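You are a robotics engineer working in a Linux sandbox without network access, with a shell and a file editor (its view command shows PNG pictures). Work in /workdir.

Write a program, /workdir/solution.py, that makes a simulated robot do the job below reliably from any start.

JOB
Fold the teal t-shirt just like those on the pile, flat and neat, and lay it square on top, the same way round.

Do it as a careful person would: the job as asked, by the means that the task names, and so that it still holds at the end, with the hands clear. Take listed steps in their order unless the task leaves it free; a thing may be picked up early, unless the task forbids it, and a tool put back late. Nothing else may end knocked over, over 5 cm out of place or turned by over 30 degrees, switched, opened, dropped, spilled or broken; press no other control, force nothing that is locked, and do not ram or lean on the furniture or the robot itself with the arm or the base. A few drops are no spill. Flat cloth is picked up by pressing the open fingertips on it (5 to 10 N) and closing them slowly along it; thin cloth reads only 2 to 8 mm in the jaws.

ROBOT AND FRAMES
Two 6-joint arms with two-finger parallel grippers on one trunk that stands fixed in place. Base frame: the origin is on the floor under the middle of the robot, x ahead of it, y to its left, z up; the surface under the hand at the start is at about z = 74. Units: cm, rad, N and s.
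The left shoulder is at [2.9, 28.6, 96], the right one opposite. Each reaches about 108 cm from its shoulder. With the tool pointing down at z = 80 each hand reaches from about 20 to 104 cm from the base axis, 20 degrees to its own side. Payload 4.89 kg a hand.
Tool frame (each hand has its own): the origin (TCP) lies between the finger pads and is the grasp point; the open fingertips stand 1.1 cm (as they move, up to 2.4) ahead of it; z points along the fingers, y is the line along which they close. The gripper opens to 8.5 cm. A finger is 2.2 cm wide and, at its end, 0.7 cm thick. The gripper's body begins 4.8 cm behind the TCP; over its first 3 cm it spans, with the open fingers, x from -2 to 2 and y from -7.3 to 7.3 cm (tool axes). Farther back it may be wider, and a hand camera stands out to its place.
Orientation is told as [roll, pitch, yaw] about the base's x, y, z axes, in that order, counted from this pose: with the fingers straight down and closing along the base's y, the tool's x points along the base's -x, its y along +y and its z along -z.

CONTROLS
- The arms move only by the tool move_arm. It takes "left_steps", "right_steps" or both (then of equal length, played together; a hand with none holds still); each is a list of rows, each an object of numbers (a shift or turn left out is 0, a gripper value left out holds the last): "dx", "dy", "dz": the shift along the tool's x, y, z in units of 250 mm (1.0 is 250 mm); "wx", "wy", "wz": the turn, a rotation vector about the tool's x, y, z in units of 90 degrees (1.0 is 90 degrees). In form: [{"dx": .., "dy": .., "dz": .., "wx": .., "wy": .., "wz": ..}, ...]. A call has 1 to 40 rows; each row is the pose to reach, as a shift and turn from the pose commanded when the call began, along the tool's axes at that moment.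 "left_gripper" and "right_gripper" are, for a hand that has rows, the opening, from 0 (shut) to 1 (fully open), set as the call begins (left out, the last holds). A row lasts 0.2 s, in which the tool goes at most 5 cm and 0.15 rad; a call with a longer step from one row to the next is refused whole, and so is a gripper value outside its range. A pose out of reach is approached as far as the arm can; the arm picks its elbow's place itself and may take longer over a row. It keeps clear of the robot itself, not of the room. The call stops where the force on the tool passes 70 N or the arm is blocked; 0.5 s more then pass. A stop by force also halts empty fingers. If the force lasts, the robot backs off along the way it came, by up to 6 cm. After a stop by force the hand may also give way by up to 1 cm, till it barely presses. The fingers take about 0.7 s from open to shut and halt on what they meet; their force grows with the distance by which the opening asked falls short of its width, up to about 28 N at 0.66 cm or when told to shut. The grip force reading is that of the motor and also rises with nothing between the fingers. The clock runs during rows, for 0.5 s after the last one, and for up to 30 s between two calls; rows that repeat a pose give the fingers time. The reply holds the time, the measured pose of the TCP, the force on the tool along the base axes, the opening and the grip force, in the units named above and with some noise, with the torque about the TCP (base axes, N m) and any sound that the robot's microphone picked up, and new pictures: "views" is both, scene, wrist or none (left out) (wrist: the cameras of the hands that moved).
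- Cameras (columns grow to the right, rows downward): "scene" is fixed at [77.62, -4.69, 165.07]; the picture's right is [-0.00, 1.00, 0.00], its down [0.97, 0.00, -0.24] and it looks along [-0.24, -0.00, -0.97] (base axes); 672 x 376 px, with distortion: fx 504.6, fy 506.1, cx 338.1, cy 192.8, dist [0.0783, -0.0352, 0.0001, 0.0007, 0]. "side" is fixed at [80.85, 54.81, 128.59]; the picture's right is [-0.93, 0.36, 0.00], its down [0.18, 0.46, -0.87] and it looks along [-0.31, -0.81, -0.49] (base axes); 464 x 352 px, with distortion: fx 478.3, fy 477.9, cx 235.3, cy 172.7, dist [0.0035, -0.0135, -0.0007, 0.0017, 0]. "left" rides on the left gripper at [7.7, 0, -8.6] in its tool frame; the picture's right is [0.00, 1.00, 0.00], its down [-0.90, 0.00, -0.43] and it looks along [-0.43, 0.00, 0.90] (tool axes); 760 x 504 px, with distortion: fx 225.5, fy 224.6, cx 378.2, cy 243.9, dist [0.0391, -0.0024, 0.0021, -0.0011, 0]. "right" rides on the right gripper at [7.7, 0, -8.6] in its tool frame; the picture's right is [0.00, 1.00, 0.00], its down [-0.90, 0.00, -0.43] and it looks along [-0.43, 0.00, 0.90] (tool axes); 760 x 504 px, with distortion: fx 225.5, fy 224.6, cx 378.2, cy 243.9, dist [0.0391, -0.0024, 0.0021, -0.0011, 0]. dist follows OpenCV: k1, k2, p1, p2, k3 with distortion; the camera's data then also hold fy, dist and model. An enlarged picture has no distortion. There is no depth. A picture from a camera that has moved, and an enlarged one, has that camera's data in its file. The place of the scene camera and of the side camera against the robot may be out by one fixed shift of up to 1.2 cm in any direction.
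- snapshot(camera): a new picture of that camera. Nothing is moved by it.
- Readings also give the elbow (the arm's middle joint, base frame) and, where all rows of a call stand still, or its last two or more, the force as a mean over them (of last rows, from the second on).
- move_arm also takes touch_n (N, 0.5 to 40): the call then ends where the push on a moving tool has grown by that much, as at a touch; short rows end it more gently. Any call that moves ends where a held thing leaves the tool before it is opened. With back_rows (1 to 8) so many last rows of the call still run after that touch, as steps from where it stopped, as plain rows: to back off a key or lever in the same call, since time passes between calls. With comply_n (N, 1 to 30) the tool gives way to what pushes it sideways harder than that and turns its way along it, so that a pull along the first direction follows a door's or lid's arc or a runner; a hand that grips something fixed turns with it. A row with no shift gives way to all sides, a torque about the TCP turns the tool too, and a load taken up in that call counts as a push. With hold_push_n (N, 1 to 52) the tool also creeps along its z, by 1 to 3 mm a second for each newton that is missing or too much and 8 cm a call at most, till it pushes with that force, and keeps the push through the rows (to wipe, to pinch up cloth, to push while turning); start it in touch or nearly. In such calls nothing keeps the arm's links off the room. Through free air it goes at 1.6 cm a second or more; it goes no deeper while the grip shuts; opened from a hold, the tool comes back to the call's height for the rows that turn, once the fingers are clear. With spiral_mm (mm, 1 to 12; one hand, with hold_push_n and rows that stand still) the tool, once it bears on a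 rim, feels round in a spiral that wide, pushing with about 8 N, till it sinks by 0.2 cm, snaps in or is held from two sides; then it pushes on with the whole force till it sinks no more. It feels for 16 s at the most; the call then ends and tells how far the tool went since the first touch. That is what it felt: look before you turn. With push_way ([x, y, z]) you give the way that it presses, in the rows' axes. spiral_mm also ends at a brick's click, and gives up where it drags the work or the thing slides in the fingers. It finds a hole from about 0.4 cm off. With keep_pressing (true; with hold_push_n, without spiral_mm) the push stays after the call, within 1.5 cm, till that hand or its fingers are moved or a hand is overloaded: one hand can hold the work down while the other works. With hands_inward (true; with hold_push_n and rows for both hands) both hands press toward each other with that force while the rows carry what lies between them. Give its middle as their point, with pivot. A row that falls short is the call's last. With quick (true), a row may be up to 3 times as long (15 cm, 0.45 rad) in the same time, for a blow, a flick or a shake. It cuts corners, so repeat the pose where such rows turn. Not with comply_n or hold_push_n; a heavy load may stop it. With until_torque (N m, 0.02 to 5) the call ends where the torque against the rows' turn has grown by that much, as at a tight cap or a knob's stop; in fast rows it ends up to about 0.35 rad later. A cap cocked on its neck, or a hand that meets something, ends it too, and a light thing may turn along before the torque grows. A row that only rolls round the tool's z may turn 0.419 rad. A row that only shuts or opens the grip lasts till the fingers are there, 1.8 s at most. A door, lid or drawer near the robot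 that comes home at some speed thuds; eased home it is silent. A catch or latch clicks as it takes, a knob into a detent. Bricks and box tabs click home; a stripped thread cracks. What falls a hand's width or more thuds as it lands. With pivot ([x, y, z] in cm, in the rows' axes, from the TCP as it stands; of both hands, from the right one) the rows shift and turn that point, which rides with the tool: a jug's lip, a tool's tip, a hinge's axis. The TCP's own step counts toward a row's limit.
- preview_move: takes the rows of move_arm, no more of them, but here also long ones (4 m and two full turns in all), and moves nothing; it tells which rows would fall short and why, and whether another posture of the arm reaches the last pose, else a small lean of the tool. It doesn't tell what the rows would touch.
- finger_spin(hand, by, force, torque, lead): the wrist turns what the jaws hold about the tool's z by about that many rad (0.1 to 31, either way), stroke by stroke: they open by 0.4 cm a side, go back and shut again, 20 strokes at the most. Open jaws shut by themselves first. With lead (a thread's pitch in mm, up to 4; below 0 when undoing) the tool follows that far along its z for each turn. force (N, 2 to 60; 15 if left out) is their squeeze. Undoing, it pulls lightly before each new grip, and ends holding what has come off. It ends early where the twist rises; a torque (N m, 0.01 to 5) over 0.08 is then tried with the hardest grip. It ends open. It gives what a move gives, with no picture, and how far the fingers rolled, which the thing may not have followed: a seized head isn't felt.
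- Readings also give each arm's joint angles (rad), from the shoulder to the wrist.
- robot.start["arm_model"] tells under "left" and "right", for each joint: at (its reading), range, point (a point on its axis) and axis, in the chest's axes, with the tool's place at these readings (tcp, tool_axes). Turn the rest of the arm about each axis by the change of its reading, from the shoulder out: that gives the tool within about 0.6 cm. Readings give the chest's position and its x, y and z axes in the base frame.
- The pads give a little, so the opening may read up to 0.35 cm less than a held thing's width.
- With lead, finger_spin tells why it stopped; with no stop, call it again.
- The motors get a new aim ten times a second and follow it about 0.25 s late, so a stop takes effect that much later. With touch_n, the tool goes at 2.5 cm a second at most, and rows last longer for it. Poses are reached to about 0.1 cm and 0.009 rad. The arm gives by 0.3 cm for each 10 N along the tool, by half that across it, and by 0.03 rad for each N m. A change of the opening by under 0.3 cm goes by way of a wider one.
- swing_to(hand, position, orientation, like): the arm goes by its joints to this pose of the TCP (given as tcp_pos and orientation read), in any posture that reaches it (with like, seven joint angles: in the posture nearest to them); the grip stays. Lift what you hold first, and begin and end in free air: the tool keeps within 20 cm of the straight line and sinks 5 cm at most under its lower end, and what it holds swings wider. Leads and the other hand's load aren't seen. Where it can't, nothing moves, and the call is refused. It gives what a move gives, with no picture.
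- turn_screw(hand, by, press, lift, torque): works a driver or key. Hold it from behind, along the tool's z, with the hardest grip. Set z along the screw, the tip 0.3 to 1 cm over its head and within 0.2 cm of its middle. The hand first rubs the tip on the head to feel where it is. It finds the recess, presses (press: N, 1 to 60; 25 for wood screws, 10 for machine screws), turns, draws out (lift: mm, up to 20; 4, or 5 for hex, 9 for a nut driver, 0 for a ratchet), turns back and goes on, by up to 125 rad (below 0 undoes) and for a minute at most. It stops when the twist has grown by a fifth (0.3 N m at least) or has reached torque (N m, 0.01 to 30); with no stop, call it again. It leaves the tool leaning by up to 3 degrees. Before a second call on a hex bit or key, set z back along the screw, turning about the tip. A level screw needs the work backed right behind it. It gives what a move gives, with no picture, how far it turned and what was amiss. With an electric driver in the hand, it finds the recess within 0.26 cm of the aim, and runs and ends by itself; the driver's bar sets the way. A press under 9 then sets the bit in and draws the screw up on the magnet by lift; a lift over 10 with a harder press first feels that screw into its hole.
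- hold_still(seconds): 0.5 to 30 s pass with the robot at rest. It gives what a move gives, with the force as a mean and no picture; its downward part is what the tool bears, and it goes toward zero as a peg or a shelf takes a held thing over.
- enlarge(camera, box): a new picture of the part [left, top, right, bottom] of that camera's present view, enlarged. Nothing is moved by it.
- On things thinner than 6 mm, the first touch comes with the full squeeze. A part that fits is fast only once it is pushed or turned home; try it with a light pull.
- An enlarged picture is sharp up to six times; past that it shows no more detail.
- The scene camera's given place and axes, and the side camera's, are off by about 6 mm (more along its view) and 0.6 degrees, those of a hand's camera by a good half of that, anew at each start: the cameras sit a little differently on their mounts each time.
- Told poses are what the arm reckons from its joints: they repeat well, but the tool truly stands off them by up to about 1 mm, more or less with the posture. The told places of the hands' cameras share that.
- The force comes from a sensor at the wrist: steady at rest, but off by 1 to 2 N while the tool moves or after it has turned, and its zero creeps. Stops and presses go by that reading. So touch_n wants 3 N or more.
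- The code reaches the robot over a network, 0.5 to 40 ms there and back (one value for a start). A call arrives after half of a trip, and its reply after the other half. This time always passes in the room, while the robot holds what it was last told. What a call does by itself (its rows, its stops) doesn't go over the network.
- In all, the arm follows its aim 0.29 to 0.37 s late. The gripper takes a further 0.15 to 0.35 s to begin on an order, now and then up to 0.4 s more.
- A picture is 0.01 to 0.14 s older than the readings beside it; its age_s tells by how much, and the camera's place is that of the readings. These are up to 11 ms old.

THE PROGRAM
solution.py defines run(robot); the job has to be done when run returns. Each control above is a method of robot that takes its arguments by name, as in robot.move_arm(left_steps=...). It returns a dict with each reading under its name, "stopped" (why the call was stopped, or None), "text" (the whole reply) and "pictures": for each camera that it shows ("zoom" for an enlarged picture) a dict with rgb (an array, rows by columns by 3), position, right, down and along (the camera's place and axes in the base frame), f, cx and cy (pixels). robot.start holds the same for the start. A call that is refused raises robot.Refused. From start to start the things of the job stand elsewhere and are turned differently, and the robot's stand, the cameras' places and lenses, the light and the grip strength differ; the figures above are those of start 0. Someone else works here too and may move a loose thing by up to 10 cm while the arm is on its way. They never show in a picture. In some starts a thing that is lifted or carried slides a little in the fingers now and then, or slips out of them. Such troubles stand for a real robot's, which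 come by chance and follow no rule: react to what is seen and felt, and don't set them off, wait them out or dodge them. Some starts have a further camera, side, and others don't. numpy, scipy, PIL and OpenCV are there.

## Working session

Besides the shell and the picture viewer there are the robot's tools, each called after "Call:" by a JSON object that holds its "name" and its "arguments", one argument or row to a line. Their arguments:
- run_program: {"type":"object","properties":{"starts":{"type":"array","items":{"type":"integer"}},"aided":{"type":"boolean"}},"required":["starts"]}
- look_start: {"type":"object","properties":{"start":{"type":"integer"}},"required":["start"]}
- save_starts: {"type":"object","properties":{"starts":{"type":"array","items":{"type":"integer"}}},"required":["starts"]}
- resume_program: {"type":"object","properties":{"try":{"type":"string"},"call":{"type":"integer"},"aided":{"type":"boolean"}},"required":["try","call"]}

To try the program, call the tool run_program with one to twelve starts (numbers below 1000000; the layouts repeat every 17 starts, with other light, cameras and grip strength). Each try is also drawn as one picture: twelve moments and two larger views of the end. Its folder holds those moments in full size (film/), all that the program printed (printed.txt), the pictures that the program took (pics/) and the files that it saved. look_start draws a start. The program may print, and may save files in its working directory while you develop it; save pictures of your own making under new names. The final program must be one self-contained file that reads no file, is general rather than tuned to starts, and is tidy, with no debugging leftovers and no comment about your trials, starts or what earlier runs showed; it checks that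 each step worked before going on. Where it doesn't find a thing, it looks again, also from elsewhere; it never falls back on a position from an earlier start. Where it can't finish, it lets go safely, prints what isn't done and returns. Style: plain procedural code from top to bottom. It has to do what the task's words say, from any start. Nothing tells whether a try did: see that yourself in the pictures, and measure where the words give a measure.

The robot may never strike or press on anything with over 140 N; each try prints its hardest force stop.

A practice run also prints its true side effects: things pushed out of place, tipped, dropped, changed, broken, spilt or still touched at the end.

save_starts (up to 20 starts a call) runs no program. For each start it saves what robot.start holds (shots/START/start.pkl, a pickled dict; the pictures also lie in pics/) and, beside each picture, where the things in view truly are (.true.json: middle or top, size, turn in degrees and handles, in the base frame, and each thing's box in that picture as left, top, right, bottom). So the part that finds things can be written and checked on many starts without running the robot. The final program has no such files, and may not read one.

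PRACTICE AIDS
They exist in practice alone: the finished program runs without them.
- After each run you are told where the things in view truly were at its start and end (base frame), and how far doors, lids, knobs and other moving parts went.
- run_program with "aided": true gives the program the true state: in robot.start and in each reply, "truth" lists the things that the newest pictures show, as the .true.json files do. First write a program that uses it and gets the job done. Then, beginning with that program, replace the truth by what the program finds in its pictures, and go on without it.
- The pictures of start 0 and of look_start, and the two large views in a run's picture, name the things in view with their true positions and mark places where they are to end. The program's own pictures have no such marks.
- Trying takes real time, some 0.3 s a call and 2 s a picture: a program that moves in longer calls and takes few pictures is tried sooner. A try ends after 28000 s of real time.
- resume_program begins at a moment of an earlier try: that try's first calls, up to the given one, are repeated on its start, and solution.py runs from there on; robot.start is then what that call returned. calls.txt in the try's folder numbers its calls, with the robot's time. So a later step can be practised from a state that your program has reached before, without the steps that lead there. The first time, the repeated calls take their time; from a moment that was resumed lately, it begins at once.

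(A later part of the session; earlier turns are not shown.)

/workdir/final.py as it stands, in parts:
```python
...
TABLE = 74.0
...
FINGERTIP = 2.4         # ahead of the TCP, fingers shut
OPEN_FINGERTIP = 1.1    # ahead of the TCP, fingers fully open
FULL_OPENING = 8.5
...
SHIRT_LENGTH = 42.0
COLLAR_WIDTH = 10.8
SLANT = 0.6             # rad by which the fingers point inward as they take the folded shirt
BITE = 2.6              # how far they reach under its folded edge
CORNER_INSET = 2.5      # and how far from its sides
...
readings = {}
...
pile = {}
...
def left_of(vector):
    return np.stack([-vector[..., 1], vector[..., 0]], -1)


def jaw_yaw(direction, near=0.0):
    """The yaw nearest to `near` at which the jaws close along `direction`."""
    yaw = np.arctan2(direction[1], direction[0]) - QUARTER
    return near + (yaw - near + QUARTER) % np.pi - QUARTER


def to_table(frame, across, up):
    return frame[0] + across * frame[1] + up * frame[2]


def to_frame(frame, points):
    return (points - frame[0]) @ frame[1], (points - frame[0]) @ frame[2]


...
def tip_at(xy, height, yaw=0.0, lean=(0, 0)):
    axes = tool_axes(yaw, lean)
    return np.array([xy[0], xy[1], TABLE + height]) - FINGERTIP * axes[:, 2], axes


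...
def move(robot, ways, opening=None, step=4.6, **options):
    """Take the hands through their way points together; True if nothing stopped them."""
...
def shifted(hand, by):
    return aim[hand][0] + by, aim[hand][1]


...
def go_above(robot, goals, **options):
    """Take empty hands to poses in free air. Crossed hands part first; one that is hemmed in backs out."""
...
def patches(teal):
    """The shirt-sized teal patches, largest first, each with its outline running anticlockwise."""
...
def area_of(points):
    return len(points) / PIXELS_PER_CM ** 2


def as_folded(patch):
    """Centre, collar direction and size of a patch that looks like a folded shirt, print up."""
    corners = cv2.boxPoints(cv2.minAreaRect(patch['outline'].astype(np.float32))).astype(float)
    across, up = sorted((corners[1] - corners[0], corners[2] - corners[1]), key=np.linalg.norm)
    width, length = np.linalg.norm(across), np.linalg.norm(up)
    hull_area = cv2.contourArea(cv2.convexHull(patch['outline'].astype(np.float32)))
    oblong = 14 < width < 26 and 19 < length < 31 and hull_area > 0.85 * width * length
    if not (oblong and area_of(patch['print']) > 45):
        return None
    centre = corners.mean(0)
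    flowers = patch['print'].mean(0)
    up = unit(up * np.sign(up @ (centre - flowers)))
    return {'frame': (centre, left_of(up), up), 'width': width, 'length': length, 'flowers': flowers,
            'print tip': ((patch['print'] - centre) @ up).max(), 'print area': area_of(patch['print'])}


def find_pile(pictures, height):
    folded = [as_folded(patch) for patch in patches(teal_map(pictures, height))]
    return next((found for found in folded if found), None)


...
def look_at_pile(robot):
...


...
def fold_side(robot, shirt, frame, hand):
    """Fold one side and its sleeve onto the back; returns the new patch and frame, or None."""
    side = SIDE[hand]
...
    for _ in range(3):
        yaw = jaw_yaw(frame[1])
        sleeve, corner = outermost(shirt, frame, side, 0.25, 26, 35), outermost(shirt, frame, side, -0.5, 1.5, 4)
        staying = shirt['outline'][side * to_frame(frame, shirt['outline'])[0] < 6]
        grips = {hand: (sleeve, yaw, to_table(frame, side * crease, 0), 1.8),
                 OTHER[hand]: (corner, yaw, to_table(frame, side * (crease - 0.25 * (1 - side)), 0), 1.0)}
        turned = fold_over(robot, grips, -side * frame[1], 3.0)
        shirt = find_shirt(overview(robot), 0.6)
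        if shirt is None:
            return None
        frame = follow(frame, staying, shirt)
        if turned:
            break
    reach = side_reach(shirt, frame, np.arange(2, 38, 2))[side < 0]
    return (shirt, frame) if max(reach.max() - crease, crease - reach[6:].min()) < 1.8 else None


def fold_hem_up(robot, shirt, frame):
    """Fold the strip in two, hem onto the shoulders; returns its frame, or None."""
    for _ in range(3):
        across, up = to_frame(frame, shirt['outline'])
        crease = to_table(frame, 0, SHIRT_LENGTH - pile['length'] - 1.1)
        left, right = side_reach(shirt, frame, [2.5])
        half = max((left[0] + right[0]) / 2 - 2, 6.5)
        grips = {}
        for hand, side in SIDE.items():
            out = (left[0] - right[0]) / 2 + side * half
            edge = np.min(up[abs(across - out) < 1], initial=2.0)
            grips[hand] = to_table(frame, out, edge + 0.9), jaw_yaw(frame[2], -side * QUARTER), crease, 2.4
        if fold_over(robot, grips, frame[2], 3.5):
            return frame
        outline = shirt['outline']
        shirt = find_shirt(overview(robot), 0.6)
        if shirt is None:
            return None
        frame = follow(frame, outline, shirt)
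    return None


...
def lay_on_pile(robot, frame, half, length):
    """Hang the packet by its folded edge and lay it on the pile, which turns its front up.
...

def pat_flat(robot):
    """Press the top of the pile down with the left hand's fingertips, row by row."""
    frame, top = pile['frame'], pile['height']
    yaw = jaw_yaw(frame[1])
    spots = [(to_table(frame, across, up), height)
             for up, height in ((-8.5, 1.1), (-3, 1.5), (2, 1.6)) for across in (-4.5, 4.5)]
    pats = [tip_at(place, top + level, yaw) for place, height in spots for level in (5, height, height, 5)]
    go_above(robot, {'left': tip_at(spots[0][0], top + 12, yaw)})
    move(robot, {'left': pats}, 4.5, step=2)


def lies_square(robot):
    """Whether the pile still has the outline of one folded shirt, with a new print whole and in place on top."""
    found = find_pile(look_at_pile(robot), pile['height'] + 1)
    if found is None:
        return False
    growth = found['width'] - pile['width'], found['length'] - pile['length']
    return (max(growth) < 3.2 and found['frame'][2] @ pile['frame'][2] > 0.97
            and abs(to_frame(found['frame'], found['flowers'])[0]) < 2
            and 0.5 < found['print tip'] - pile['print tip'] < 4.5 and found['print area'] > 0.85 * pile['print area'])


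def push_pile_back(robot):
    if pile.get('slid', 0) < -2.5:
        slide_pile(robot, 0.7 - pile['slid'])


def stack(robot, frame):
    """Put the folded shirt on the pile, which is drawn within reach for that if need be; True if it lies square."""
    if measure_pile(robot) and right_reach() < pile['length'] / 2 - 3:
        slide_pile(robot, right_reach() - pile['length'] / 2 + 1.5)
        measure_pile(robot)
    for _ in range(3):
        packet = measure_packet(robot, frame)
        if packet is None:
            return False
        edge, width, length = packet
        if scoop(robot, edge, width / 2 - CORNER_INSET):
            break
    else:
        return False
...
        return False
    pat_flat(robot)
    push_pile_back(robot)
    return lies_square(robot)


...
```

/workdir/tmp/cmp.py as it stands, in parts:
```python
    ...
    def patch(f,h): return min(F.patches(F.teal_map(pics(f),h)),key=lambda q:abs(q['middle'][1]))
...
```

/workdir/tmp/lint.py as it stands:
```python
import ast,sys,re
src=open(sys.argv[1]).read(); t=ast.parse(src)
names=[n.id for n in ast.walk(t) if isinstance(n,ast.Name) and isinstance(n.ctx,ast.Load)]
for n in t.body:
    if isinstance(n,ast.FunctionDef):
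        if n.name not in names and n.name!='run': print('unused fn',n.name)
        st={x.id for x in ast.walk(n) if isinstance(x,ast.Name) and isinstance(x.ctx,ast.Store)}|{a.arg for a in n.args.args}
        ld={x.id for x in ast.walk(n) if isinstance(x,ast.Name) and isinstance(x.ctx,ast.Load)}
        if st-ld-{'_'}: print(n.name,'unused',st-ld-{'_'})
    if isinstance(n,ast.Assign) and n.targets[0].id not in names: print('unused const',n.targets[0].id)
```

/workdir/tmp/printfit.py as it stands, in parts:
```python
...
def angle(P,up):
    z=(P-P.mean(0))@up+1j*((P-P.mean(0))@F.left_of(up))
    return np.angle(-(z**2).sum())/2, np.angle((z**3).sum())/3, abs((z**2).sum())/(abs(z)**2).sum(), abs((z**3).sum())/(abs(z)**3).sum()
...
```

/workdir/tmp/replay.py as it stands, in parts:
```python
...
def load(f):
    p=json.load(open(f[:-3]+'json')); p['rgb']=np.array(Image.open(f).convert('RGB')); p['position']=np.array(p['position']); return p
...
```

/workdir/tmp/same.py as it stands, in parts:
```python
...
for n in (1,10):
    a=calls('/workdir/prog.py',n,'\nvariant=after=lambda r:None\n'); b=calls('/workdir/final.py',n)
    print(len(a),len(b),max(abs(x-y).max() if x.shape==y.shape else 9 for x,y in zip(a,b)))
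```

```bash
cd /workdir && python3 - <<'EOF'
s=open('final.py').read()
def rep(a,b,n=1):
    global s
    assert s.count(a)==n,(a,s.count(a))
    s=s.replace(a,b)
rep("""COLLAR_WIDTH = 10.8
""","""COLLAR_WIDTH = 10.8
PRINT_TO_NECK = 14.0
""")
rep("""            'print tip': ((patch['print'] - centre) @ up).max(), 'print area': area_of(patch['print'])}
""","""            'print tip': ((patch['print'] - centre) @ up).max(), 'print area': area_of(patch['print']),
            'print moment': (((patch['print'] - flowers) @ [1, 1j]) ** 3).sum()}


def neck_of(top):
    \"\"\"Where the neck of a shirt on the pile lies, from how its three flowers are turned against the pile's own.\"\"\"
    turn = np.angle(top['print moment'] / pile['print moment']) / 3
    return top['flowers'] + PRINT_TO_NECK * (np.cos(turn) * pile['frame'][2] + np.sin(turn) * pile['frame'][1])
""")
rep("""    crease = pile['width'] / 2 + 0.1
""","""    crease = pile['width'] / 2 - 0.25
""")
rep("SHIRT_LENGTH - pile['length'] - 1.1)","SHIRT_LENGTH - pile['length'] - 0.3)")
a=s.index("def pat_flat(robot):")
s=s[:a]+'''def look_at_top(robot):
    return find_pile(look_at_pile(robot), pile['height'] + 1)


def straighten(robot):
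    """Slide the collar to the pile's middle under the left hand's open fingertips; returns the top as last seen."""
    frame = pile['frame']
    level = pile['height'] - (FINGERTIP - OPEN_FINGERTIP)
    top = look_at_top(robot)
    for _ in range(2):
        across, up = to_frame(frame, neck_of(top)) if top else (0, 0)
        if not (0.8 < abs(across) < 4.5 and 8 < up < 13):
            break
        start, end = (to_table(frame, place, min(up - 1.3, 9.5)) for place in (across, 0))
        yaw = jaw_yaw(frame[1])
        askew = yaw + across / pile['length']
        go_above(robot, {'left': tip_at(start, level + 13, askew)})
        move(robot, {'left': [tip_at(start, level + 3, askew)]}, FULL_OPENING)
        move(robot, {'left': [tip_at(start, level - 0.7, askew)]}, step=0.3, touch_n=3)
        touched = readings['left_tcp_pos'][2] - FINGERTIP - TABLE
        move(robot, {'left': [tip_at(end, touched, yaw)]}, step=0.4, hold_push_n=4)
        move(robot, {'left': [shifted('left', [0, 0, 5])]})
        top = look_at_top(robot)
    return top


'''+s[a:]
a=s.index("def lies_square(robot):"); b=s.index("def push_pile_back")
s=s[:a]+'''def lies_square(top):
    """Whether the pile still has the outline of one folded shirt, with a new print whole and in place on top."""
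    if top is None:
        return False
    growth = top['width'] - pile['width'], top['length'] - pile['length']
    return (max(growth) < 3 and top['frame'][2] @ pile['frame'][2] > 0.97
            and abs(to_frame(top['frame'], neck_of(top))[0]) < 2.2
            and 0.4 < top['print tip'] - pile['print tip'] < 4.5 and top['print area'] > 0.85 * pile['print area'])


'''+s[b:]
rep("""    if not (lay_on_pile(robot, edge, width / 2 - CORNER_INSET - 0.2, length) and lies_square(robot)):
""","""    if not (lay_on_pile(robot, edge, width / 2 - CORNER_INSET - 0.2, length) and lies_square(straighten(robot))):
""")
rep("    return lies_square(robot)\n","    return lies_square(look_at_top(robot))\n")
open('final.py','w').write(s)
EOF
python3 tmp/lint.py final.py; awk 'length>120{print FNR": "length}' final.py
cat > tmp/printfit4.py <<'EOF'
import sys,pickle,numpy as np,cv2
sys.path.insert(0,'/workdir'); sys.path.insert(0,'/workdir/tmp'); import final as F, replay as R
data=pickle.load(open('/workdir/tmp/printfit.pkl','rb')); rows=[]
for run,s,t,fr,(px,py,yaw),neck in data:
    g=lambda teal:[F.as_folded(x) for x in F.patches(teal) if F.as_folded(x)][0]
    F.pile.clear(); F.pile.update(g(t[0]),frame=fr[0]); top=g(t[1])
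    a=np.radians(yaw+90); up=np.array([np.cos(a),np.sin(a)]); e=F.neck_of(top)-neck[:2]
    rows.append([e@F.left_of(up),e@up,F.to_frame(fr[1],F.neck_of(top))[0],(np.array(neck[:2])-[px,py])@F.left_of(up)])
    if run>='029': print(run,s,np.round(rows[-1],2))
A=np.array(rows)[24:]; print(A.mean(0).round(2),A.std(0).round(2))
EOF
python3 tmp/printfit4.py
```

```text
029 119 [-0.59  0.41 -0.73 -0.08]
029 120 [-0.47  0.12 -0.9   0.29]
029 122 [ 0.73  0.05 -0.03  0.25]
029 123 [-0.63  0.1  -0.18  0.56]
029 126 [-0.81 -0.04 -1.26 -0.97]
029 127 [-0.41  0.05 -0.42  0.63]
029 129 [ 1.21 -0.3   1.65 -0.19]
029 130 [ 0.66 -0.22  0.54  0.67]
029 131 [-0.13  0.09  0.12  0.57]
029 133 [-0.58  0.48 -0.69  0.3 ]
029 134 [-1.    0.37 -1.37  0.86]
029 135 [-0.4  -0.1  -0.01  0.29]
031 136 [-0.19  0.15  0.84  2.8 ]
031 137 [ 0.06 -0.18 -0.76 -0.29]
031 138 [-0.11  0.56  0.77  1.26]
031 139 [-0.18  0.42 -0.89 -0.11]
031 140 [ 0.37  0.09 -1.07 -2.1 ]
031 141 [-0.38  0.23 -0.16  1.03]
031 142 [ 0.02  0.02 -0.96 -1.77]
031 143 [ 0.36  0.09 -0.18  0.22]
031 144 [-0.32 -0.13 -1.22 -1.31]
031 145 [0.07 0.11 0.11 1.53]
031 146 [ 0.11 -0.54  0.21  0.12]
031 147 [ 0.38 -0.05  0.12  0.41]
[-0.09  0.07 -0.27  0.21] [0.51 0.25 0.74 1.02]
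```

```bash
cd /workdir && cp final.py solution.py && python3 tmp/lint.py final.py; wc -l final.py; cat final.py | sed -n 1,420p
```

```text
1022 final.py
"""Spread the teal t-shirt face down, fold it like those on the pile and lay it on top.

Lengths are in cm. A frame on the table is (origin, across, up): "up" points from a
shirt's hem to its collar. Heights are those of the fingertips above the table; over its
far side they stay low enough for the wrists to pass under the shelf on the wall.
"""
import cv2
import numpy as np
from scipy import ndimage
from scipy.optimize import least_squares
from scipy.spatial.transform import Rotation

TABLE = 74.0
UNDER_SHELF = 30.0      # fingertip height that keeps the wrist clear of the shelf
FINGERTIP = 2.4         # ahead of the TCP, fingers shut
OPEN_FINGERTIP = 1.1    # ahead of the TCP, fingers fully open
FULL_OPENING = 8.5
CAMERA_OFFSET = 7.7     # of a hand camera from the tool's axis
RIGHT_REACH = 109.3     # of the right fingertips from that arm's base, with the tool nearly level
BODY_WIDTH = 31.6
SHIRT_LENGTH = 42.0
COLLAR_WIDTH = 10.8
PRINT_TO_NECK = 14.0
SLANT = 0.6             # rad by which the fingers point inward as they take the folded shirt
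BITE = 2.6              # how far they reach under its folded edge
CORNER_INSET = 2.5      # and how far from its sides
TIME_LIMIT = 1200       # s after which no new attempt at spreading is begun
QUARTER = np.pi / 2
DOWN = np.diag([-1.0, 1.0, -1.0])
SIDE = {'left': 1, 'right': -1}
OTHER = {'left': 'right', 'right': 'left'}
ARM_BASE = {'left': np.array([6.0, 42.0]), 'right': np.array([6.0, -42.0])}

PIXELS_PER_CM = 4
MAP_CORNER = np.array([15.0, -50.0])
MAP_SHAPE = (90 * PIXELS_PER_CM, 120 * PIXELS_PER_CM)
MAP_XY = MAP_CORNER + np.moveaxis(np.indices(MAP_SHAPE), 0, -1) / PIXELS_PER_CM

readings = {}
aim = {}
pile = {}
missed = []
camera_error = {'left': np.zeros(2), 'right': np.zeros(2)}


# ---------------------------------------------------------------- geometry

def unit(vector):
    return vector / max(np.linalg.norm(vector), 1e-9)


def left_of(vector):
    return np.stack([-vector[..., 1], vector[..., 0]], -1)


def jaw_yaw(direction, near=0.0):
    """The yaw nearest to `near` at which the jaws close along `direction`."""
    yaw = np.arctan2(direction[1], direction[0]) - QUARTER
    return near + (yaw - near + QUARTER) % np.pi - QUARTER


def to_table(frame, across, up):
    return frame[0] + across * frame[1] + up * frame[2]


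def to_frame(frame, points):
    return (points - frame[0]) @ frame[1], (points - frame[0]) @ frame[2]


def tool_axes(yaw=0.0, lean=(0, 0)):
    """Fingers down, turned by yaw, then leant by a vector (rad) toward where they point."""
    tilt = Rotation.from_rotvec([lean[1], -lean[0], 0])
    return (tilt * Rotation.from_euler('z', yaw)).as_matrix() @ DOWN


def tip_at(xy, height, yaw=0.0, lean=(0, 0)):
    axes = tool_axes(yaw, lean)
    return np.array([xy[0], xy[1], TABLE + height]) - FINGERTIP * axes[:, 2], axes


def tip_xy(hand):
    position, axes = aim[hand]
    return (position + FINGERTIP * axes[:, 2])[:2]


def hand_yaw(hand):
    closing = aim[hand][1][:, 1]
    return np.arctan2(-closing[0], closing[1])


# ---------------------------------------------------------------- moving

def measured_pose(hand):
    turn = Rotation.from_euler('xyz', readings[hand + '_orientation']).as_matrix()
    return np.array(readings[hand + '_tcp_pos'], float), turn @ DOWN


def sample_ways(ways, step):
    """Cut the hands' way points into equally many poses, each short enough for a row."""
    poses = {hand: [aim[hand]] for hand in ways}
    for i in range(max(len(way) for way in ways.values())):
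        legs = {}
        for hand, way in ways.items():
            position, axes = poses[hand][-1]
            goal, goal_axes = way[min(i, len(way) - 1)]
            legs[hand] = position, axes, goal - position, Rotation.from_matrix(axes.T @ goal_axes).as_rotvec()
        count = int(max(max(np.linalg.norm(leg[2]) / step, np.linalg.norm(leg[3]) / 0.14) for leg in legs.values())) + 1
        for hand, (position, axes, shift, turn) in legs.items():
            for part in np.arange(1, count + 1) / count:
                poses[hand].append((position + shift * part, axes @ Rotation.from_rotvec(turn * part).as_matrix()))
    return {hand: way[1:] for hand, way in poses.items()}


def rows_for(hand, poses):
    origin, origin_axes = aim[hand]
    rows = []
    last_turn = np.zeros(3)
    for position, axes in poses:
        turn = Rotation.from_matrix(origin_axes.T @ axes).as_rotvec()
        if np.linalg.norm(turn - last_turn) > 3:
            turn *= 1 - 2 * np.pi / np.linalg.norm(turn)
        last_turn = turn
        values = np.r_[origin_axes.T @ (position - origin) / 25, turn / QUARTER]
        rows.append(dict(zip(('dx', 'dy', 'dz', 'wx', 'wy', 'wz'), values.tolist())))
    return rows


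def move(robot, ways, opening=None, step=4.6, **options):
    """Take the hands through their way points together; True if nothing stopped them."""
    poses = sample_ways(ways, step)
    for first in range(0, len(next(iter(poses.values()))), 40):
        arguments = dict(options)
        for hand in ways:
            arguments[hand + '_steps'] = rows_for(hand, poses[hand][first:first + 40])
            if opening is not None:
                arguments[hand + '_gripper'] = opening / FULL_OPENING
        readings.update(robot.move_arm(**arguments))
        for hand in ways:
            aim[hand] = poses[hand][first:first + 40][-1]
            if readings['stopped'] or np.linalg.norm(measured_pose(hand)[0] - aim[hand][0]) > 1.5:
                aim[hand] = measured_pose(hand)
        if readings['stopped']:
            return False
    return True


def within_reach(robot, ways):
    poses = sample_ways(ways, 4.6)
    reply = robot.preview_move(**{hand + '_steps': rows_for(hand, poses[hand]) for hand in ways})
    return 'short by' not in reply['text']


def holds(hand):
    return 0.07 < readings[hand + '_opening'] < 2.5 and readings[hand + '_finger_force'] > 1.5


def shifted(hand, by):
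    return aim[hand][0] + by, aim[hand][1]


def let_go(robot, hands, opening=3.5):
    move(robot, {hand: [aim[hand]] for hand in hands}, opening)


def way_off_the_cloth(hand, aside=0.0):
    """Draw the fingers back along themselves, then up and, if asked, to the hand's own side."""
    rise = max(0.0, TABLE + 14 - aim[hand][0][2])
    back = -min(rise, 3) * aim[hand][1][:, 2]
    return [shifted(hand, back), shifted(hand, [back[0], back[1] + SIDE[hand] * aside, rise])] if rise else []


def go_above(robot, goals, **options):
    """Take empty hands to poses in free air. Crossed hands part first; one that is hemmed in backs out."""
    aside = max(0.0, 9 - (tip_xy('left')[1] - tip_xy('right')[1]) / 2) if len(goals) == 2 else 0.0
    move(robot, {hand: way_off_the_cloth(hand, aside) + [goal, goal] for hand, goal in goals.items()}, 3.5, **options)
    hemmed_in = [hand for hand, goal in goals.items() if np.linalg.norm(aim[hand][0] - goal[0]) > 3]
    for hand in hemmed_in:
        x, _, z = aim[hand][0]
        way_out = np.clip(55 - x, -5, 5), 5 * SIDE[hand], np.clip(TABLE + UNDER_SHELF - z, 0, 8)
        move(robot, {hand: [shifted(hand, way_out)]})
    if hemmed_in:
        move(robot, {hand: [goal] for hand, goal in goals.items()}, **options)


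def feel_height(robot, place, at_most):
    """Touch what lies at this place with the left hand; returns its height."""
    go_above(robot, {'left': tip_at(place, at_most + 8)})
    move(robot, {'left': [tip_at(place, at_most)]})
    move(robot, {'left': [tip_at(place, 0)]}, step=0.3, touch_n=3)
    return readings['left_tcp_pos'][2] - FINGERTIP - TABLE


def pinch(robot, grips, opening=3.5, height=-0.2, inward=(0, 0)):
    """Press the open fingertips on the cloth and close them. grips: hand -> (place, yaw).

    With `inward`, the finger on that side stands still, so the rest of the cloth stays put.
    """
    def pressing(hand, level):
        place, yaw = grips[hand]
        outward = place - ARM_BASE[hand]
        sideways = np.array([np.cos(yaw), np.sin(yaw)])
        lean = np.clip((np.linalg.norm(outward) - 86) / 25, 0, 0.6)
        return tip_at(place, level + 0.8 * lean, yaw, lean * np.sign(sideways @ outward) * sideways)

    if any(way_off_the_cloth(hand) for hand in grips):
        go_above(robot, {hand: pressing(hand, height + 14) for hand in grips})
    levels = dict.fromkeys(grips, height)
    ways = {hand: [pressing(hand, height + above) for above in (9, 2.2, 1, 0.4, 0)] for hand in grips}
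    if not move(robot, ways, opening):
        return False
    for _ in range(3):
        light = [hand for hand in grips if readings[hand + '_contact_force'][2] < 3]
        for hand in light:
            levels[hand] -= 0.2
        if light:
            move(robot, {hand: [pressing(hand, levels[hand])] for hand in light})
    move(robot, {hand: [shifted(hand, np.r_[inward, 0] * opening / 2)] for hand in grips}, 0, step=1)
    if all(holds(hand) for hand in grips):
        return True
    let_go(robot, grips)
    return False


def carry(robot, ways, step=4.6):
    """Move hands that hold the cloth; True if they all arrive with it."""
    return move(robot, ways, 0, step) and all(holds(hand) for hand in ways)


# ---------------------------------------------------------------- seeing

def project(picture, points):
    offset = points - np.array(picture['position'])
    depth = np.maximum(offset @ np.array(picture['along']), 1e-3)
    x = offset @ np.array(picture['right']) / depth
    y = offset @ np.array(picture['down']) / depth
    k1, k2, p1, p2, k3 = picture['dist']
    r2 = np.minimum(x * x + y * y, 5)
    radial = 1 + k1 * r2 + k2 * r2 ** 2 + k3 * r2 ** 3
    column = (x * radial + 2 * p1 * x * y + p2 * (r2 + 2 * x * x)) * picture['f'] + picture['cx']
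    row = (y * radial + p1 * (r2 + 2 * y * y) + 2 * p2 * x * y) * picture['fy'] + picture['cy']
    return np.clip(column, -9, 9999).astype(np.float32), np.clip(row, -9, 9999).astype(np.float32)


def teal_map(pictures, height):
    """Where the hand cameras see teal, on a level map at this height above the table."""
    total = np.zeros(MAP_SHAPE)
    count = np.zeros(MAP_SHAPE)
    for picture in pictures:
        column, row = project(picture, np.dstack([MAP_XY, np.full(MAP_SHAPE, TABLE + height)]))
        rgb = cv2.remap(np.ascontiguousarray(picture['rgb']), column, row, cv2.INTER_LINEAR).astype(float)
        rows, columns = picture['rgb'].shape[:2]
        above_fingers = row < picture['cy'] + 34 + 0.6 * np.maximum(0, abs(column - picture['cx']) - 95)
        seen = (column > 1) & (column < columns - 2) & (row > 1) & (row < rows - 2) & above_fingers
        total += seen * (rgb[..., 1] - rgb[..., 0]) / (rgb[..., 1] + rgb[..., 0] + 12)
        count += seen
    return ndimage.binary_opening(total / np.maximum(count, 1) > 0.13, np.ones((3, 3))).astype(np.uint8)


def patches(teal):
    """The shirt-sized teal patches, largest first, each with its outline running anticlockwise."""
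    found = []
    for contour in cv2.findContours(teal, cv2.RETR_EXTERNAL, cv2.CHAIN_APPROX_NONE)[0]:
        area = cv2.contourArea(contour) / PIXELS_PER_CM ** 2
        if area < 120:
            continue
        inside = cv2.drawContours(np.zeros_like(teal), [contour], -1, 1, -1)
        hull = cv2.drawContours(np.zeros_like(teal), [cv2.convexHull(contour)], -1, 1, -1)
        outline = ndimage.gaussian_filter1d(MAP_CORNER + contour[:, 0, ::-1] / PIXELS_PER_CM, 1, axis=0, mode='wrap')
        if cv2.contourArea(outline.astype(np.float32), True) < 0:
            outline = outline[::-1]
        way = np.r_[0, np.cumsum(np.linalg.norm(np.diff(outline, axis=0), axis=1))]
        outline = np.stack([np.interp(np.arange(0, way[-1], 0.5), way, column) for column in outline.T], 1)
        depth = ndimage.distance_transform_edt(inside) - ndimage.distance_transform_edt(1 - inside) + 0.5 - inside
        found.append({'area': area, 'outline': outline, 'depth': depth / PIXELS_PER_CM,
                      'middle': MAP_XY[hull > 0].mean(0), 'holes': MAP_XY[inside > teal],
                      'print': MAP_XY[ndimage.binary_opening(hull > teal, iterations=5)]})
    return sorted(found, key=lambda patch: -patch['area'])


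def depth_at(patch, points):
    """How far inside the patch's outline the points lie."""
    return ndimage.map_coordinates(patch['depth'], np.moveaxis((points - MAP_CORNER) * PIXELS_PER_CM, -1, 0),
                                   order=1, mode='nearest')


def area_of(points):
    return len(points) / PIXELS_PER_CM ** 2


def as_folded(patch):
    """Centre, collar direction and size of a patch that looks like a folded shirt, print up."""
    corners = cv2.boxPoints(cv2.minAreaRect(patch['outline'].astype(np.float32))).astype(float)
    across, up = sorted((corners[1] - corners[0], corners[2] - corners[1]), key=np.linalg.norm)
    width, length = np.linalg.norm(across), np.linalg.norm(up)
    hull_area = cv2.contourArea(cv2.convexHull(patch['outline'].astype(np.float32)))
    oblong = 14 < width < 26 and 19 < length < 31 and hull_area > 0.85 * width * length
    if not (oblong and area_of(patch['print']) > 45):
        return None
    centre = corners.mean(0)
    flowers = patch['print'].mean(0)
    up = unit(up * np.sign(up @ (centre - flowers)))
    return {'frame': (centre, left_of(up), up), 'width': width, 'length': length, 'flowers': flowers,
            'print tip': ((patch['print'] - centre) @ up).max(), 'print area': area_of(patch['print']),
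            'print moment': (((patch['print'] - flowers) @ [1, 1j]) ** 3).sum()}


def neck_of(top):
    """Where the neck of a shirt on the pile lies, from how its three flowers are turned against the pile's own."""
    turn = np.angle(top['print moment'] / pile['print moment']) / 3
    return top['flowers'] + PRINT_TO_NECK * (np.cos(turn) * pile['frame'][2] + np.sin(turn) * pile['frame'][1])


def find_pile(pictures, height):
    folded = [as_folded(patch) for patch in patches(teal_map(pictures, height))]
    return next((found for found in folded if found), None)


def find_shirt(pictures, height=0.3):
    """The largest teal patch that is not the pile, whose place is followed if it has been moved."""
    teal = teal_map(pictures, height)
    seen = find_pile(pictures, pile['height'])
    if seen and len(patches(teal)) > 1 and np.linalg.norm(seen['flowers'] - pile['flowers']) > 3:
        pile['frame'] = pile['frame'][0] + seen['flowers'] - pile['flowers'], *pile['frame'][1:]
        pile['flowers'] = seen['flowers']
    teal[off_the_pile(MAP_XY) < 1.5] = 0
    return next(iter(patches(teal)), None)


def take_pictures(robot, goals):
    readings['pictures'] = {}
    go_above(robot, goals, views='wrist')
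    pictures = []
    for hand in goals:
        if hand in readings['pictures']:
            picture = readings['pictures'][hand]
            ahead, aside = camera_error[hand]
            right = np.array(picture['right'])
            error = ahead * np.cross(right, [0, 0, 1]) + aside * right
            pictures.append(dict(picture, position=picture['position'] - error))
    return pictures


def overview(robot, hands=SIDE, lean=0.0):
    return take_pictures(robot, {hand: tip_at((52, 15 * SIDE[hand]), 40, 0, (lean, 0)) for hand in hands})


def find_hem(patch):
    """The frame at the middle of a straight edge with two sides, a body's width apart, square to it."""
    starts = patch['outline'][:, None]
    ends = np.roll(starts, -40, 0)
    along = (ends - starts) / np.maximum(np.linalg.norm(ends - starts, axis=-1, keepdims=True), 1e-3)
    frames = (starts + ends) / 2, along, left_of(along)
    edge = depth_at(patch, to_table(frames, np.linspace(-11, 11, 9)[:, None], 0))
    left, right = (depth_at(patch, to_table(frames, side * BODY_WIDTH / 2, np.linspace(4, 12, 5)[:, None]))
                   for side in (1, -1))
    facing_the_robot = 1 - along[:, 0, 1]
    misfit = 2 * abs(edge).mean(1) + (abs(left + right) / 2 + abs(left - right) / 4).mean(1) + 0.5 * facing_the_robot
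    middle, across, up = (part[np.argmin(misfit), 0] for part in frames)
    return (middle, across * np.sign(across[1]), up) if misfit.min() < 1.8 and patch['area'] > 800 else None


def side_reach(patch, frame, levels):
    """How far the outline reaches to the frame's two sides at these levels."""
    across, up = to_frame(frame, patch['outline'])
    bands = [np.r_[0, across[abs(up - level) < 1]] for level in levels]
    return np.array([band.max() for band in bands]), np.array([-band.min() for band in bands])


def find_collar(patch, hem):
    """The middle between the collar's two points, or None if they don't show."""
    across, up = to_frame(hem, patch['outline'])
    left, right = (patch['outline'][np.argmax(up + 0.3 * abs(across) - 99 * (side * across < 0))] for side in (1, -1))
    return (left + right) / 2 if abs(np.linalg.norm(left - right) - COLLAR_WIDTH) < 1.5 else None


def as_flat(patch, hem):
    """The frame, at the middle of the hem, of a shirt that lies spread out with its collar nearest."""
    length = to_frame(hem, patch['outline'])[1].max()
    levels = np.arange(3, 20, 4)
    left, right = side_reach(patch, hem, levels)
    slant, middle = np.polyfit(levels, (left - right) / 2, 1)
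    origin, collar = to_table(hem, middle, 0), find_collar(patch, hem)
    axis = unit(hem[2] + slant * hem[1] if collar is None else collar - origin)
    shoulders = np.ravel(side_reach(patch, hem, [length - 5]))
    square = abs(axis @ hem[1]) < 0.12 and axis[0] < -0.9 and shoulders.min() > 10
    whole = SHIRT_LENGTH - 3.5 < length < SHIRT_LENGTH + 3 and (left + right).min() > BODY_WIDTH - 2.5
    return (origin, -left_of(axis), axis) if square and whole and patch['area'] > 1200 else None


def tip_grip(patch, tip, inset=1.5):
    """A place just inside this tip of the outline, and the direction from the tip into the cloth."""
    near = MAP_XY[(patch['depth'] > 0) & (np.linalg.norm(MAP_XY - tip, axis=-1) < 4)]
    inward = unit(near.mean(0) - tip)
    return tip + inset * inward, inward


def outermost(patch, frame, side, slope, low, high):
    """The place 1 cm inside the outline, between two levels, that lies farthest out to this side."""
    points = MAP_XY[patch['depth'] > 1]
    across, up = to_frame(frame, points)
    return points[np.argmax(np.where((up > low) & (up < high), side * across + slope * up, -np.inf))]


def farthest(patch, point):
    return patch['outline'][np.argmax(np.linalg.norm(patch['outline'] - point, axis=1))]


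def follow(frame, points, patch):
    """The frame, shifted and turned if these outline points, which ride on it, no longer fit the outline."""
    across, up = (values[:, None] for values in to_frame(frame, points))

    def moved(change):
        turn = Rotation.from_euler('z', change[2] / 20).as_matrix()[:2, :2]
        return frame[0] + change[:2], turn @ frame[1], turn @ frame[2]

    fit = least_squares(lambda change: depth_at(patch, to_table(moved(change - 10), across, up)),
                        np.full(3, 10.0), loss='soft_l1', f_scale=0.3, diff_step=0.01)
    return moved(fit.x - 10) if np.linalg.norm(fit.x - 10) > 1 else frame
```

```bash
cd /workdir && sed -n 420,730p final.py
```

```text
# ---------------------------------------------------------------- finding the pile

def survey(robot):
    """Find the pile, looking from other angles if need be, then feel its height and measure it."""
    for lean in (0.3, 0.0, 0.5):
        pictures = overview(robot, lean=lean)
        for height in (4.0, 8.0):
            pile.update(find_pile(pictures, height) or {}, slid=0.0)
            if 'frame' not in pile:
                continue
            touched = pile['frame'][0]
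            pile['height'] = feel_height(robot, touched, height + 2.5)
            if measure_pile(robot) and np.linalg.norm(pile['frame'][0] - touched) < 5:
                return True
            pile.clear()
            break
    return False


def look_at_pile(robot):
    return take_pictures(robot, {'left': tip_at(pile['frame'][0] + [3, 0], UNDER_SHELF)})


def measure_pile(robot):
    """Measure the pile from straight above, following it if it has been moved."""
    for _ in range(3):
        expected = pile['frame'][0]
        pictures = look_at_pile(robot)
        top, sides = find_pile(pictures, pile['height']), find_pile(pictures, pile['height'] / 2)
        if not (top and sides):
            pile.update(find_pile(overview(robot, lean=0.3), pile['height']) or {})
            continue
        pile.update(top, frame=sides['frame'], width=sides['width'], length=sides['length'])
        if np.linalg.norm(pile['frame'][0] - expected) < 3:
            return True
    return False


def calibrate_cameras(robot):
    """Turn each hand half a turn about its camera: what lies below seems to shift by twice the camera's error."""
    shirt = find_shirt(overview(robot, lean=0.3))
    if shirt is None:
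        return
    things = {'left': pile['frame'][0], 'right': shirt['middle']}
    places = dict(things, right=np.minimum(things['right'], [64, 8]))
    views = [take_pictures(robot, {hand: tip_at(place + [0, CAMERA_OFFSET * way], UNDER_SHELF, QUARTER * way)
                                   for hand, place in places.items()}) for way in (-1, 1)]
    if not all(len(pictures) == 2 for pictures in views):
        return
    for hand, first, second in zip(places, *views):
        below = np.linalg.norm(MAP_XY - things[hand], axis=-1) < 16
        before, after = (MAP_XY[below & (teal_map([picture], 3) > 0)] for picture in (first, second))
        if min(area_of(before), area_of(after)) > 100 and np.linalg.norm(first['position'] - second['position']) < 1:
            error = left_of(before.mean(0) - after.mean(0)) / 2
            camera_error[hand] = error * (np.linalg.norm(error) < 1.2)


def off_the_pile(points):
    """How far these points lie outside the pile's outline."""
    across, up = to_frame(pile['frame'], points)
    return np.maximum(abs(across) - pile['width'] / 2, abs(up) - pile['length'] / 2)


def lane():
    """The y along which a spread shirt stays clear of the pile."""
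    corners = [to_table(pile['frame'], a * pile['width'] / 2, b * pile['length'] / 2) for a in (1, -1) for b in (1, -1)]
    return float(np.clip(min(corner[1] for corner in corners) - 23, -6, 0))


# ---------------------------------------------------------------- spreading the shirt

def parked(hand):
    return tip_at((45, 36 * SIDE[hand]), 28)


def park(robot, hand):
    if np.linalg.norm(aim[hand][0] - parked(hand)[0]) > 1:
        go_above(robot, {hand: parked(hand)})


def grip_an_end(robot, shirt):
    """The left hand takes the tip that sticks out farthest, seen from straight above if the shirt is a heap."""
    if shirt['area'] < 600:
        above = tip_at(shirt['middle'] + [7, -1], 28, 0, (0.2, -0.05))
        shirt = find_shirt(take_pictures(robot, {'left': above, 'right': parked('right')})[:1], 0.5)
        if shirt is None:
            return False
    park(robot, 'right')
    from_middle = np.linalg.norm(shirt['outline'] - shirt['middle'], axis=1)
    from_arm = np.linalg.norm(shirt['outline'] - ARM_BASE['left'], axis=1)
    awkward = (from_arm > 102) | (off_the_pile(shirt['outline']) < 5)
    for place in missed:
        awkward |= np.linalg.norm(shirt['outline'] - place, axis=1) < 4
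    if awkward.all():
        return False
    tip = shirt['outline'][np.argmax(from_middle + 0.3 * from_arm - 99 * awkward)]
    place, inward = tip_grip(shirt, tip, 2.3)
    if pinch(robot, {'left': (place, jaw_yaw(left_of(inward), -0.4))}, 5.2):
        missed.clear()
        return True
    missed.append(tip)
    return False


def grip_on_the_pile(robot, near):
    """The left hand takes the shirt if it can feel it lying on the pile, as near as may be to this point."""
    across, up = to_frame(pile['frame'], near)
    place = to_table(pile['frame'], np.clip(across, -6, 6), np.clip(up, -8, 8))
    park(robot, 'right')
    top = feel_height(robot, place, pile['height'] + 9)
    if top > pile['height'] + 0.5:
        pinch(robot, {'left': (place, 0.0)}, 5.2, top - 0.4)


def drag_out(robot, hand):
    """Let the shirt hang from one hand, then draw it out across the table."""
    side = SIDE[hand]
    park(robot, OTHER[hand])
    yaw = np.clip(hand_yaw(hand) + 1.74 * side, -1.8, 1.8)
    return carry(robot, {hand: [shifted(hand, [0, 0, max(0.0, TABLE + 17 - aim[hand][0][2])]),
                                tip_at((44, -14 * side), 48, yaw), tip_at((39, -20 * side), 44, yaw),
                                tip_at((39, -8 * side), 35, yaw), tip_at((39, 24 * side), 3.5, yaw)]})


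def hold_level(half, yaws, x, height, lean=0.0):
    """Both hands side by side across the lane."""
    return {hand: tip_at((x, lane() + side * half), height, yaws[hand], (lean, 0)) for hand, side in SIDE.items()}


def carry_level(robot, half, yaws, way, step=4.6):
    return carry(robot, {hand: [hold_level(half, yaws, *point)[hand] for point in way] for hand in SIDE}, step)


def lift_and_stretch(robot, toward, x, height):
    """Lift what both hands hold to hang across the lane and pull it taut.

    Returns half the distance between the hands and their yaws, or None if a hold is lost.
    """
    left, right = tip_xy('left'), tip_xy('right')
    middle = (left + right) / 2
    half = np.linalg.norm(left - right) / 2 - 1
    slant = np.arctan2(right[0] - left[0], left[1] - right[1])
    yaws = {hand: hand_yaw(hand) - slant for hand in SIDE}
    goal = np.array([x, lane()])
    way = [(middle + 8 * toward, 0.4 * height, slant), ((middle + 8 * toward + goal) / 2, 0.85 * height, 0.6 * slant),
           (goal, height, 0.2 * slant), (goal, height, 0.0)]
    ways = {hand: [tip_at(centre + side * half * np.array([-np.sin(turn), np.cos(turn)]), level, yaws[hand] + turn)
                   for centre, level, turn in way] for hand, side in SIDE.items()}
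    if not carry(robot, ways):
        return None
    move(robot, {hand: [pose] for hand, pose in hold_level(min(half + 9, 28), yaws, x, height).items()}, touch_n=3)
    if not all(holds(hand) for hand in SIDE):
        return None
    return (tip_xy('left')[1] - tip_xy('right')[1]) / 2 - 0.5, yaws


def lay_toward_robot(robot):
    """Stretch the shirt between the hands and lay it down, so that what hung lowest lies farthest."""
    hold = lift_and_stretch(robot, np.zeros(2), 58, 38)
    return hold is not None and carry_level(robot, *hold, [(66, 32), (54, 20), (35, 2)])


def take_tip(robot, hand, shirt, tip):
    place, inward = tip_grip(shirt, tip, 1.5)
    slant = jaw_yaw(place - tip_xy(OTHER[hand]))
    return pinch(robot, {hand: (place, jaw_yaw(inward, slant - 0.3 * SIDE[hand]))}, 4.0)


def take_both_ends(robot, hand):
    """From one hand's hold, let the other take the tip that hangs lowest; returns that hand, or None."""
    for attempt in range(2):
        free = OTHER[hand]
        if not drag_out(robot, hand):
            return None
        shirt = find_shirt(take_pictures(robot, {free: tip_at((46, 14 * SIDE[free]), 32)}))
        if shirt is None:
            return None
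        tip = farthest(shirt, tip_xy(hand))
        if not take_tip(robot, free, shirt, tip):
            return None
        if attempt or np.linalg.norm(tip - tip_xy(hand)) > 38:
            return free
        let_go(robot, [hand])
        hand = free


def open_out(robot, free):
    """Work from any two tips toward holding both sleeves, which lays the hem bare.

    The hands take turns at changing to the tip that hung lowest on their side. A long and deep
    drape is one along the diagonal: its lowest tip is a sleeve, due to the hand nearer to it.
    """
    for _ in range(5):
        if not lay_toward_robot(robot):
            return
        left, right = tip_xy('left'), tip_xy('right')
        let_go(robot, [free])
        shirt = find_shirt(take_pictures(robot, {free: tip_at((52, 6 * SIDE[free]), 40)}))
        if shirt is None or find_hem(shirt):
            let_go(robot, SIDE)
            return
        depth, aside = shirt['outline'][np.argmax(shirt['outline'][:, 0])] - (left + right) / 2
        if left[1] - right[1] + depth > 65.5 and aside * SIDE[free] < -3:
            if not take_tip(robot, free, shirt, farthest(shirt, tip_xy(OTHER[free]))):
                return
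            free = OTHER[free]
            let_go(robot, [free])
        if not take_tip(robot, free, shirt, shirt['outline'][np.argmax(shirt['outline'] @ [1, 0.35 * SIDE[free]])]):
            return
        free = OTHER[free]


def lay_by_hem(robot, shirt, hem):
    """Hang the shirt by the corners of its hem and lay it down flat, collar nearest."""
    inward = hem[2]
    slant = np.arctan2(-hem[1][0], hem[1][1])
    across, up = to_frame(hem, shirt['outline'])
    grips = {}
    for hand, side in SIDE.items():
        out = min((side * across)[abs(up) < 2].max() - 1.8, BODY_WIDTH / 2 - 1.5)
        edge = up[abs(side * across - out) < 0.6].min()
        grips[hand] = to_table(hem, side * out, edge + 1.0), slant - side * QUARTER
    if not pinch(robot, grips):
        return
    hold = lift_and_stretch(robot, inward, 40, 44)
    if hold and carry_level(robot, *hold, [(28, 41), (38, 31), (65, 4, -0.5), (69, 0.8, -0.5)], 4):
        let_go(robot, SIDE)


def spread(robot):
    """Work until the shirt lies flat and face down; returns its patch and frame, or None."""
    hem_tries = 0
    for _ in range(20):
        if readings['clock'] > TIME_LIMIT:
            break
        holding = [hand for hand in SIDE if holds(hand)]
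        if holding:
            if holding[1:]:
                let_go(robot, holding[1:])
            second = take_both_ends(robot, holding[0])
            if second:
                open_out(robot, second)
            hem_tries = 0
            continue
        shirt = find_shirt(overview(robot))
        if shirt is None or shirt['outline'][:, 0].max() > 76:
            shirt = find_shirt(overview(robot, lean=0.3))
        if shirt is None:
            grip_on_the_pile(robot, pile['frame'][0] + 3 * pile['frame'][2])
            continue
        hem = find_hem(shirt)
        frame = hem and as_flat(shirt, hem)
        if frame and area_of(shirt['holes']) < 15:
            return shirt, frame
        if frame:
            # Face up: start again from the sleeve on the other side.
            park(robot, 'right')
            pinch(robot, {'left': (outermost(shirt, frame, -1, 0.25, 26, 35), jaw_yaw(frame[1]))}, 4)
        elif hem and hem_tries < 2:
            hem_tries += 1
            lay_by_hem(robot, shirt, hem)
        elif not grip_an_end(robot, shirt) and off_the_pile(shirt['outline']).min() < 2.5:
            grip_on_the_pile(robot, shirt['middle'])
    return None


# ---------------------------------------------------------------- folding

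def look_flat(robot):
    shirt = find_shirt(overview(robot))
    hem = shirt and find_hem(shirt)
    frame = hem and as_flat(shirt, hem)
    return frame and (shirt, frame)


def draw_out_sleeves(robot, shirt, frame):
    """Pull the sleeves apart, which also smooths the collar and shoulders."""
    ends = {hand: outermost(shirt, frame, side, 0.3, 28, 34) for hand, side in SIDE.items()}
    yaw = jaw_yaw(frame[1])
    if not pinch(robot, {hand: (end, yaw) for hand, end in ends.items()}):
        return
    if carry(robot, {hand: [tip_at(end, 1.2, yaw)] for hand, end in ends.items()}):
        slack = {hand: max(25 - abs(to_frame(frame, end)[0]), 1.5) for hand, end in ends.items()}
        move(robot, {hand: [shifted(hand, np.r_[side * slack[hand] * frame[1], 0])] for hand, side in SIDE.items()},
             touch_n=3)
    let_go(robot, SIDE)


def draw_out_hem(robot, shirt, frame):
    """Draw the shirt a little along the table by its hem, which pulls out ridges across it."""
    grips = {hand: (to_table(frame, side * (BODY_WIDTH / 2 - 1.8), 1.0), jaw_yaw(frame[2], -side * QUARTER))
             for hand, side in SIDE.items()}
    pull = SHIRT_LENGTH + 2 - min(to_frame(frame, shirt['outline'])[1].max(), SHIRT_LENGTH - 1)
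    if pinch(robot, grips):
        carry(robot, {hand: [tip_at(place - frame[2], 1.2, yaw), tip_at(place - pull * frame[2], 0.8, yaw)]
                      for hand, (place, yaw) in grips.items()}, 2)
        let_go(robot, SIDE)


def fold_over(robot, grips, inward, opening):
    """Pinch the cloth and turn it over in an arc; False if it could not be pinched.

    grips: hand -> (place, yaw, a point on the crease, height at the end).
    """
    if not pinch(robot, {hand: grip[:2] for hand, grip in grips.items()}, opening, inward=inward):
        return False
    ways = {}
    for hand, (place, yaw, crease, end_height) in grips.items():
        start = place + inward * opening / 2
        radius = (crease - start) @ inward
```

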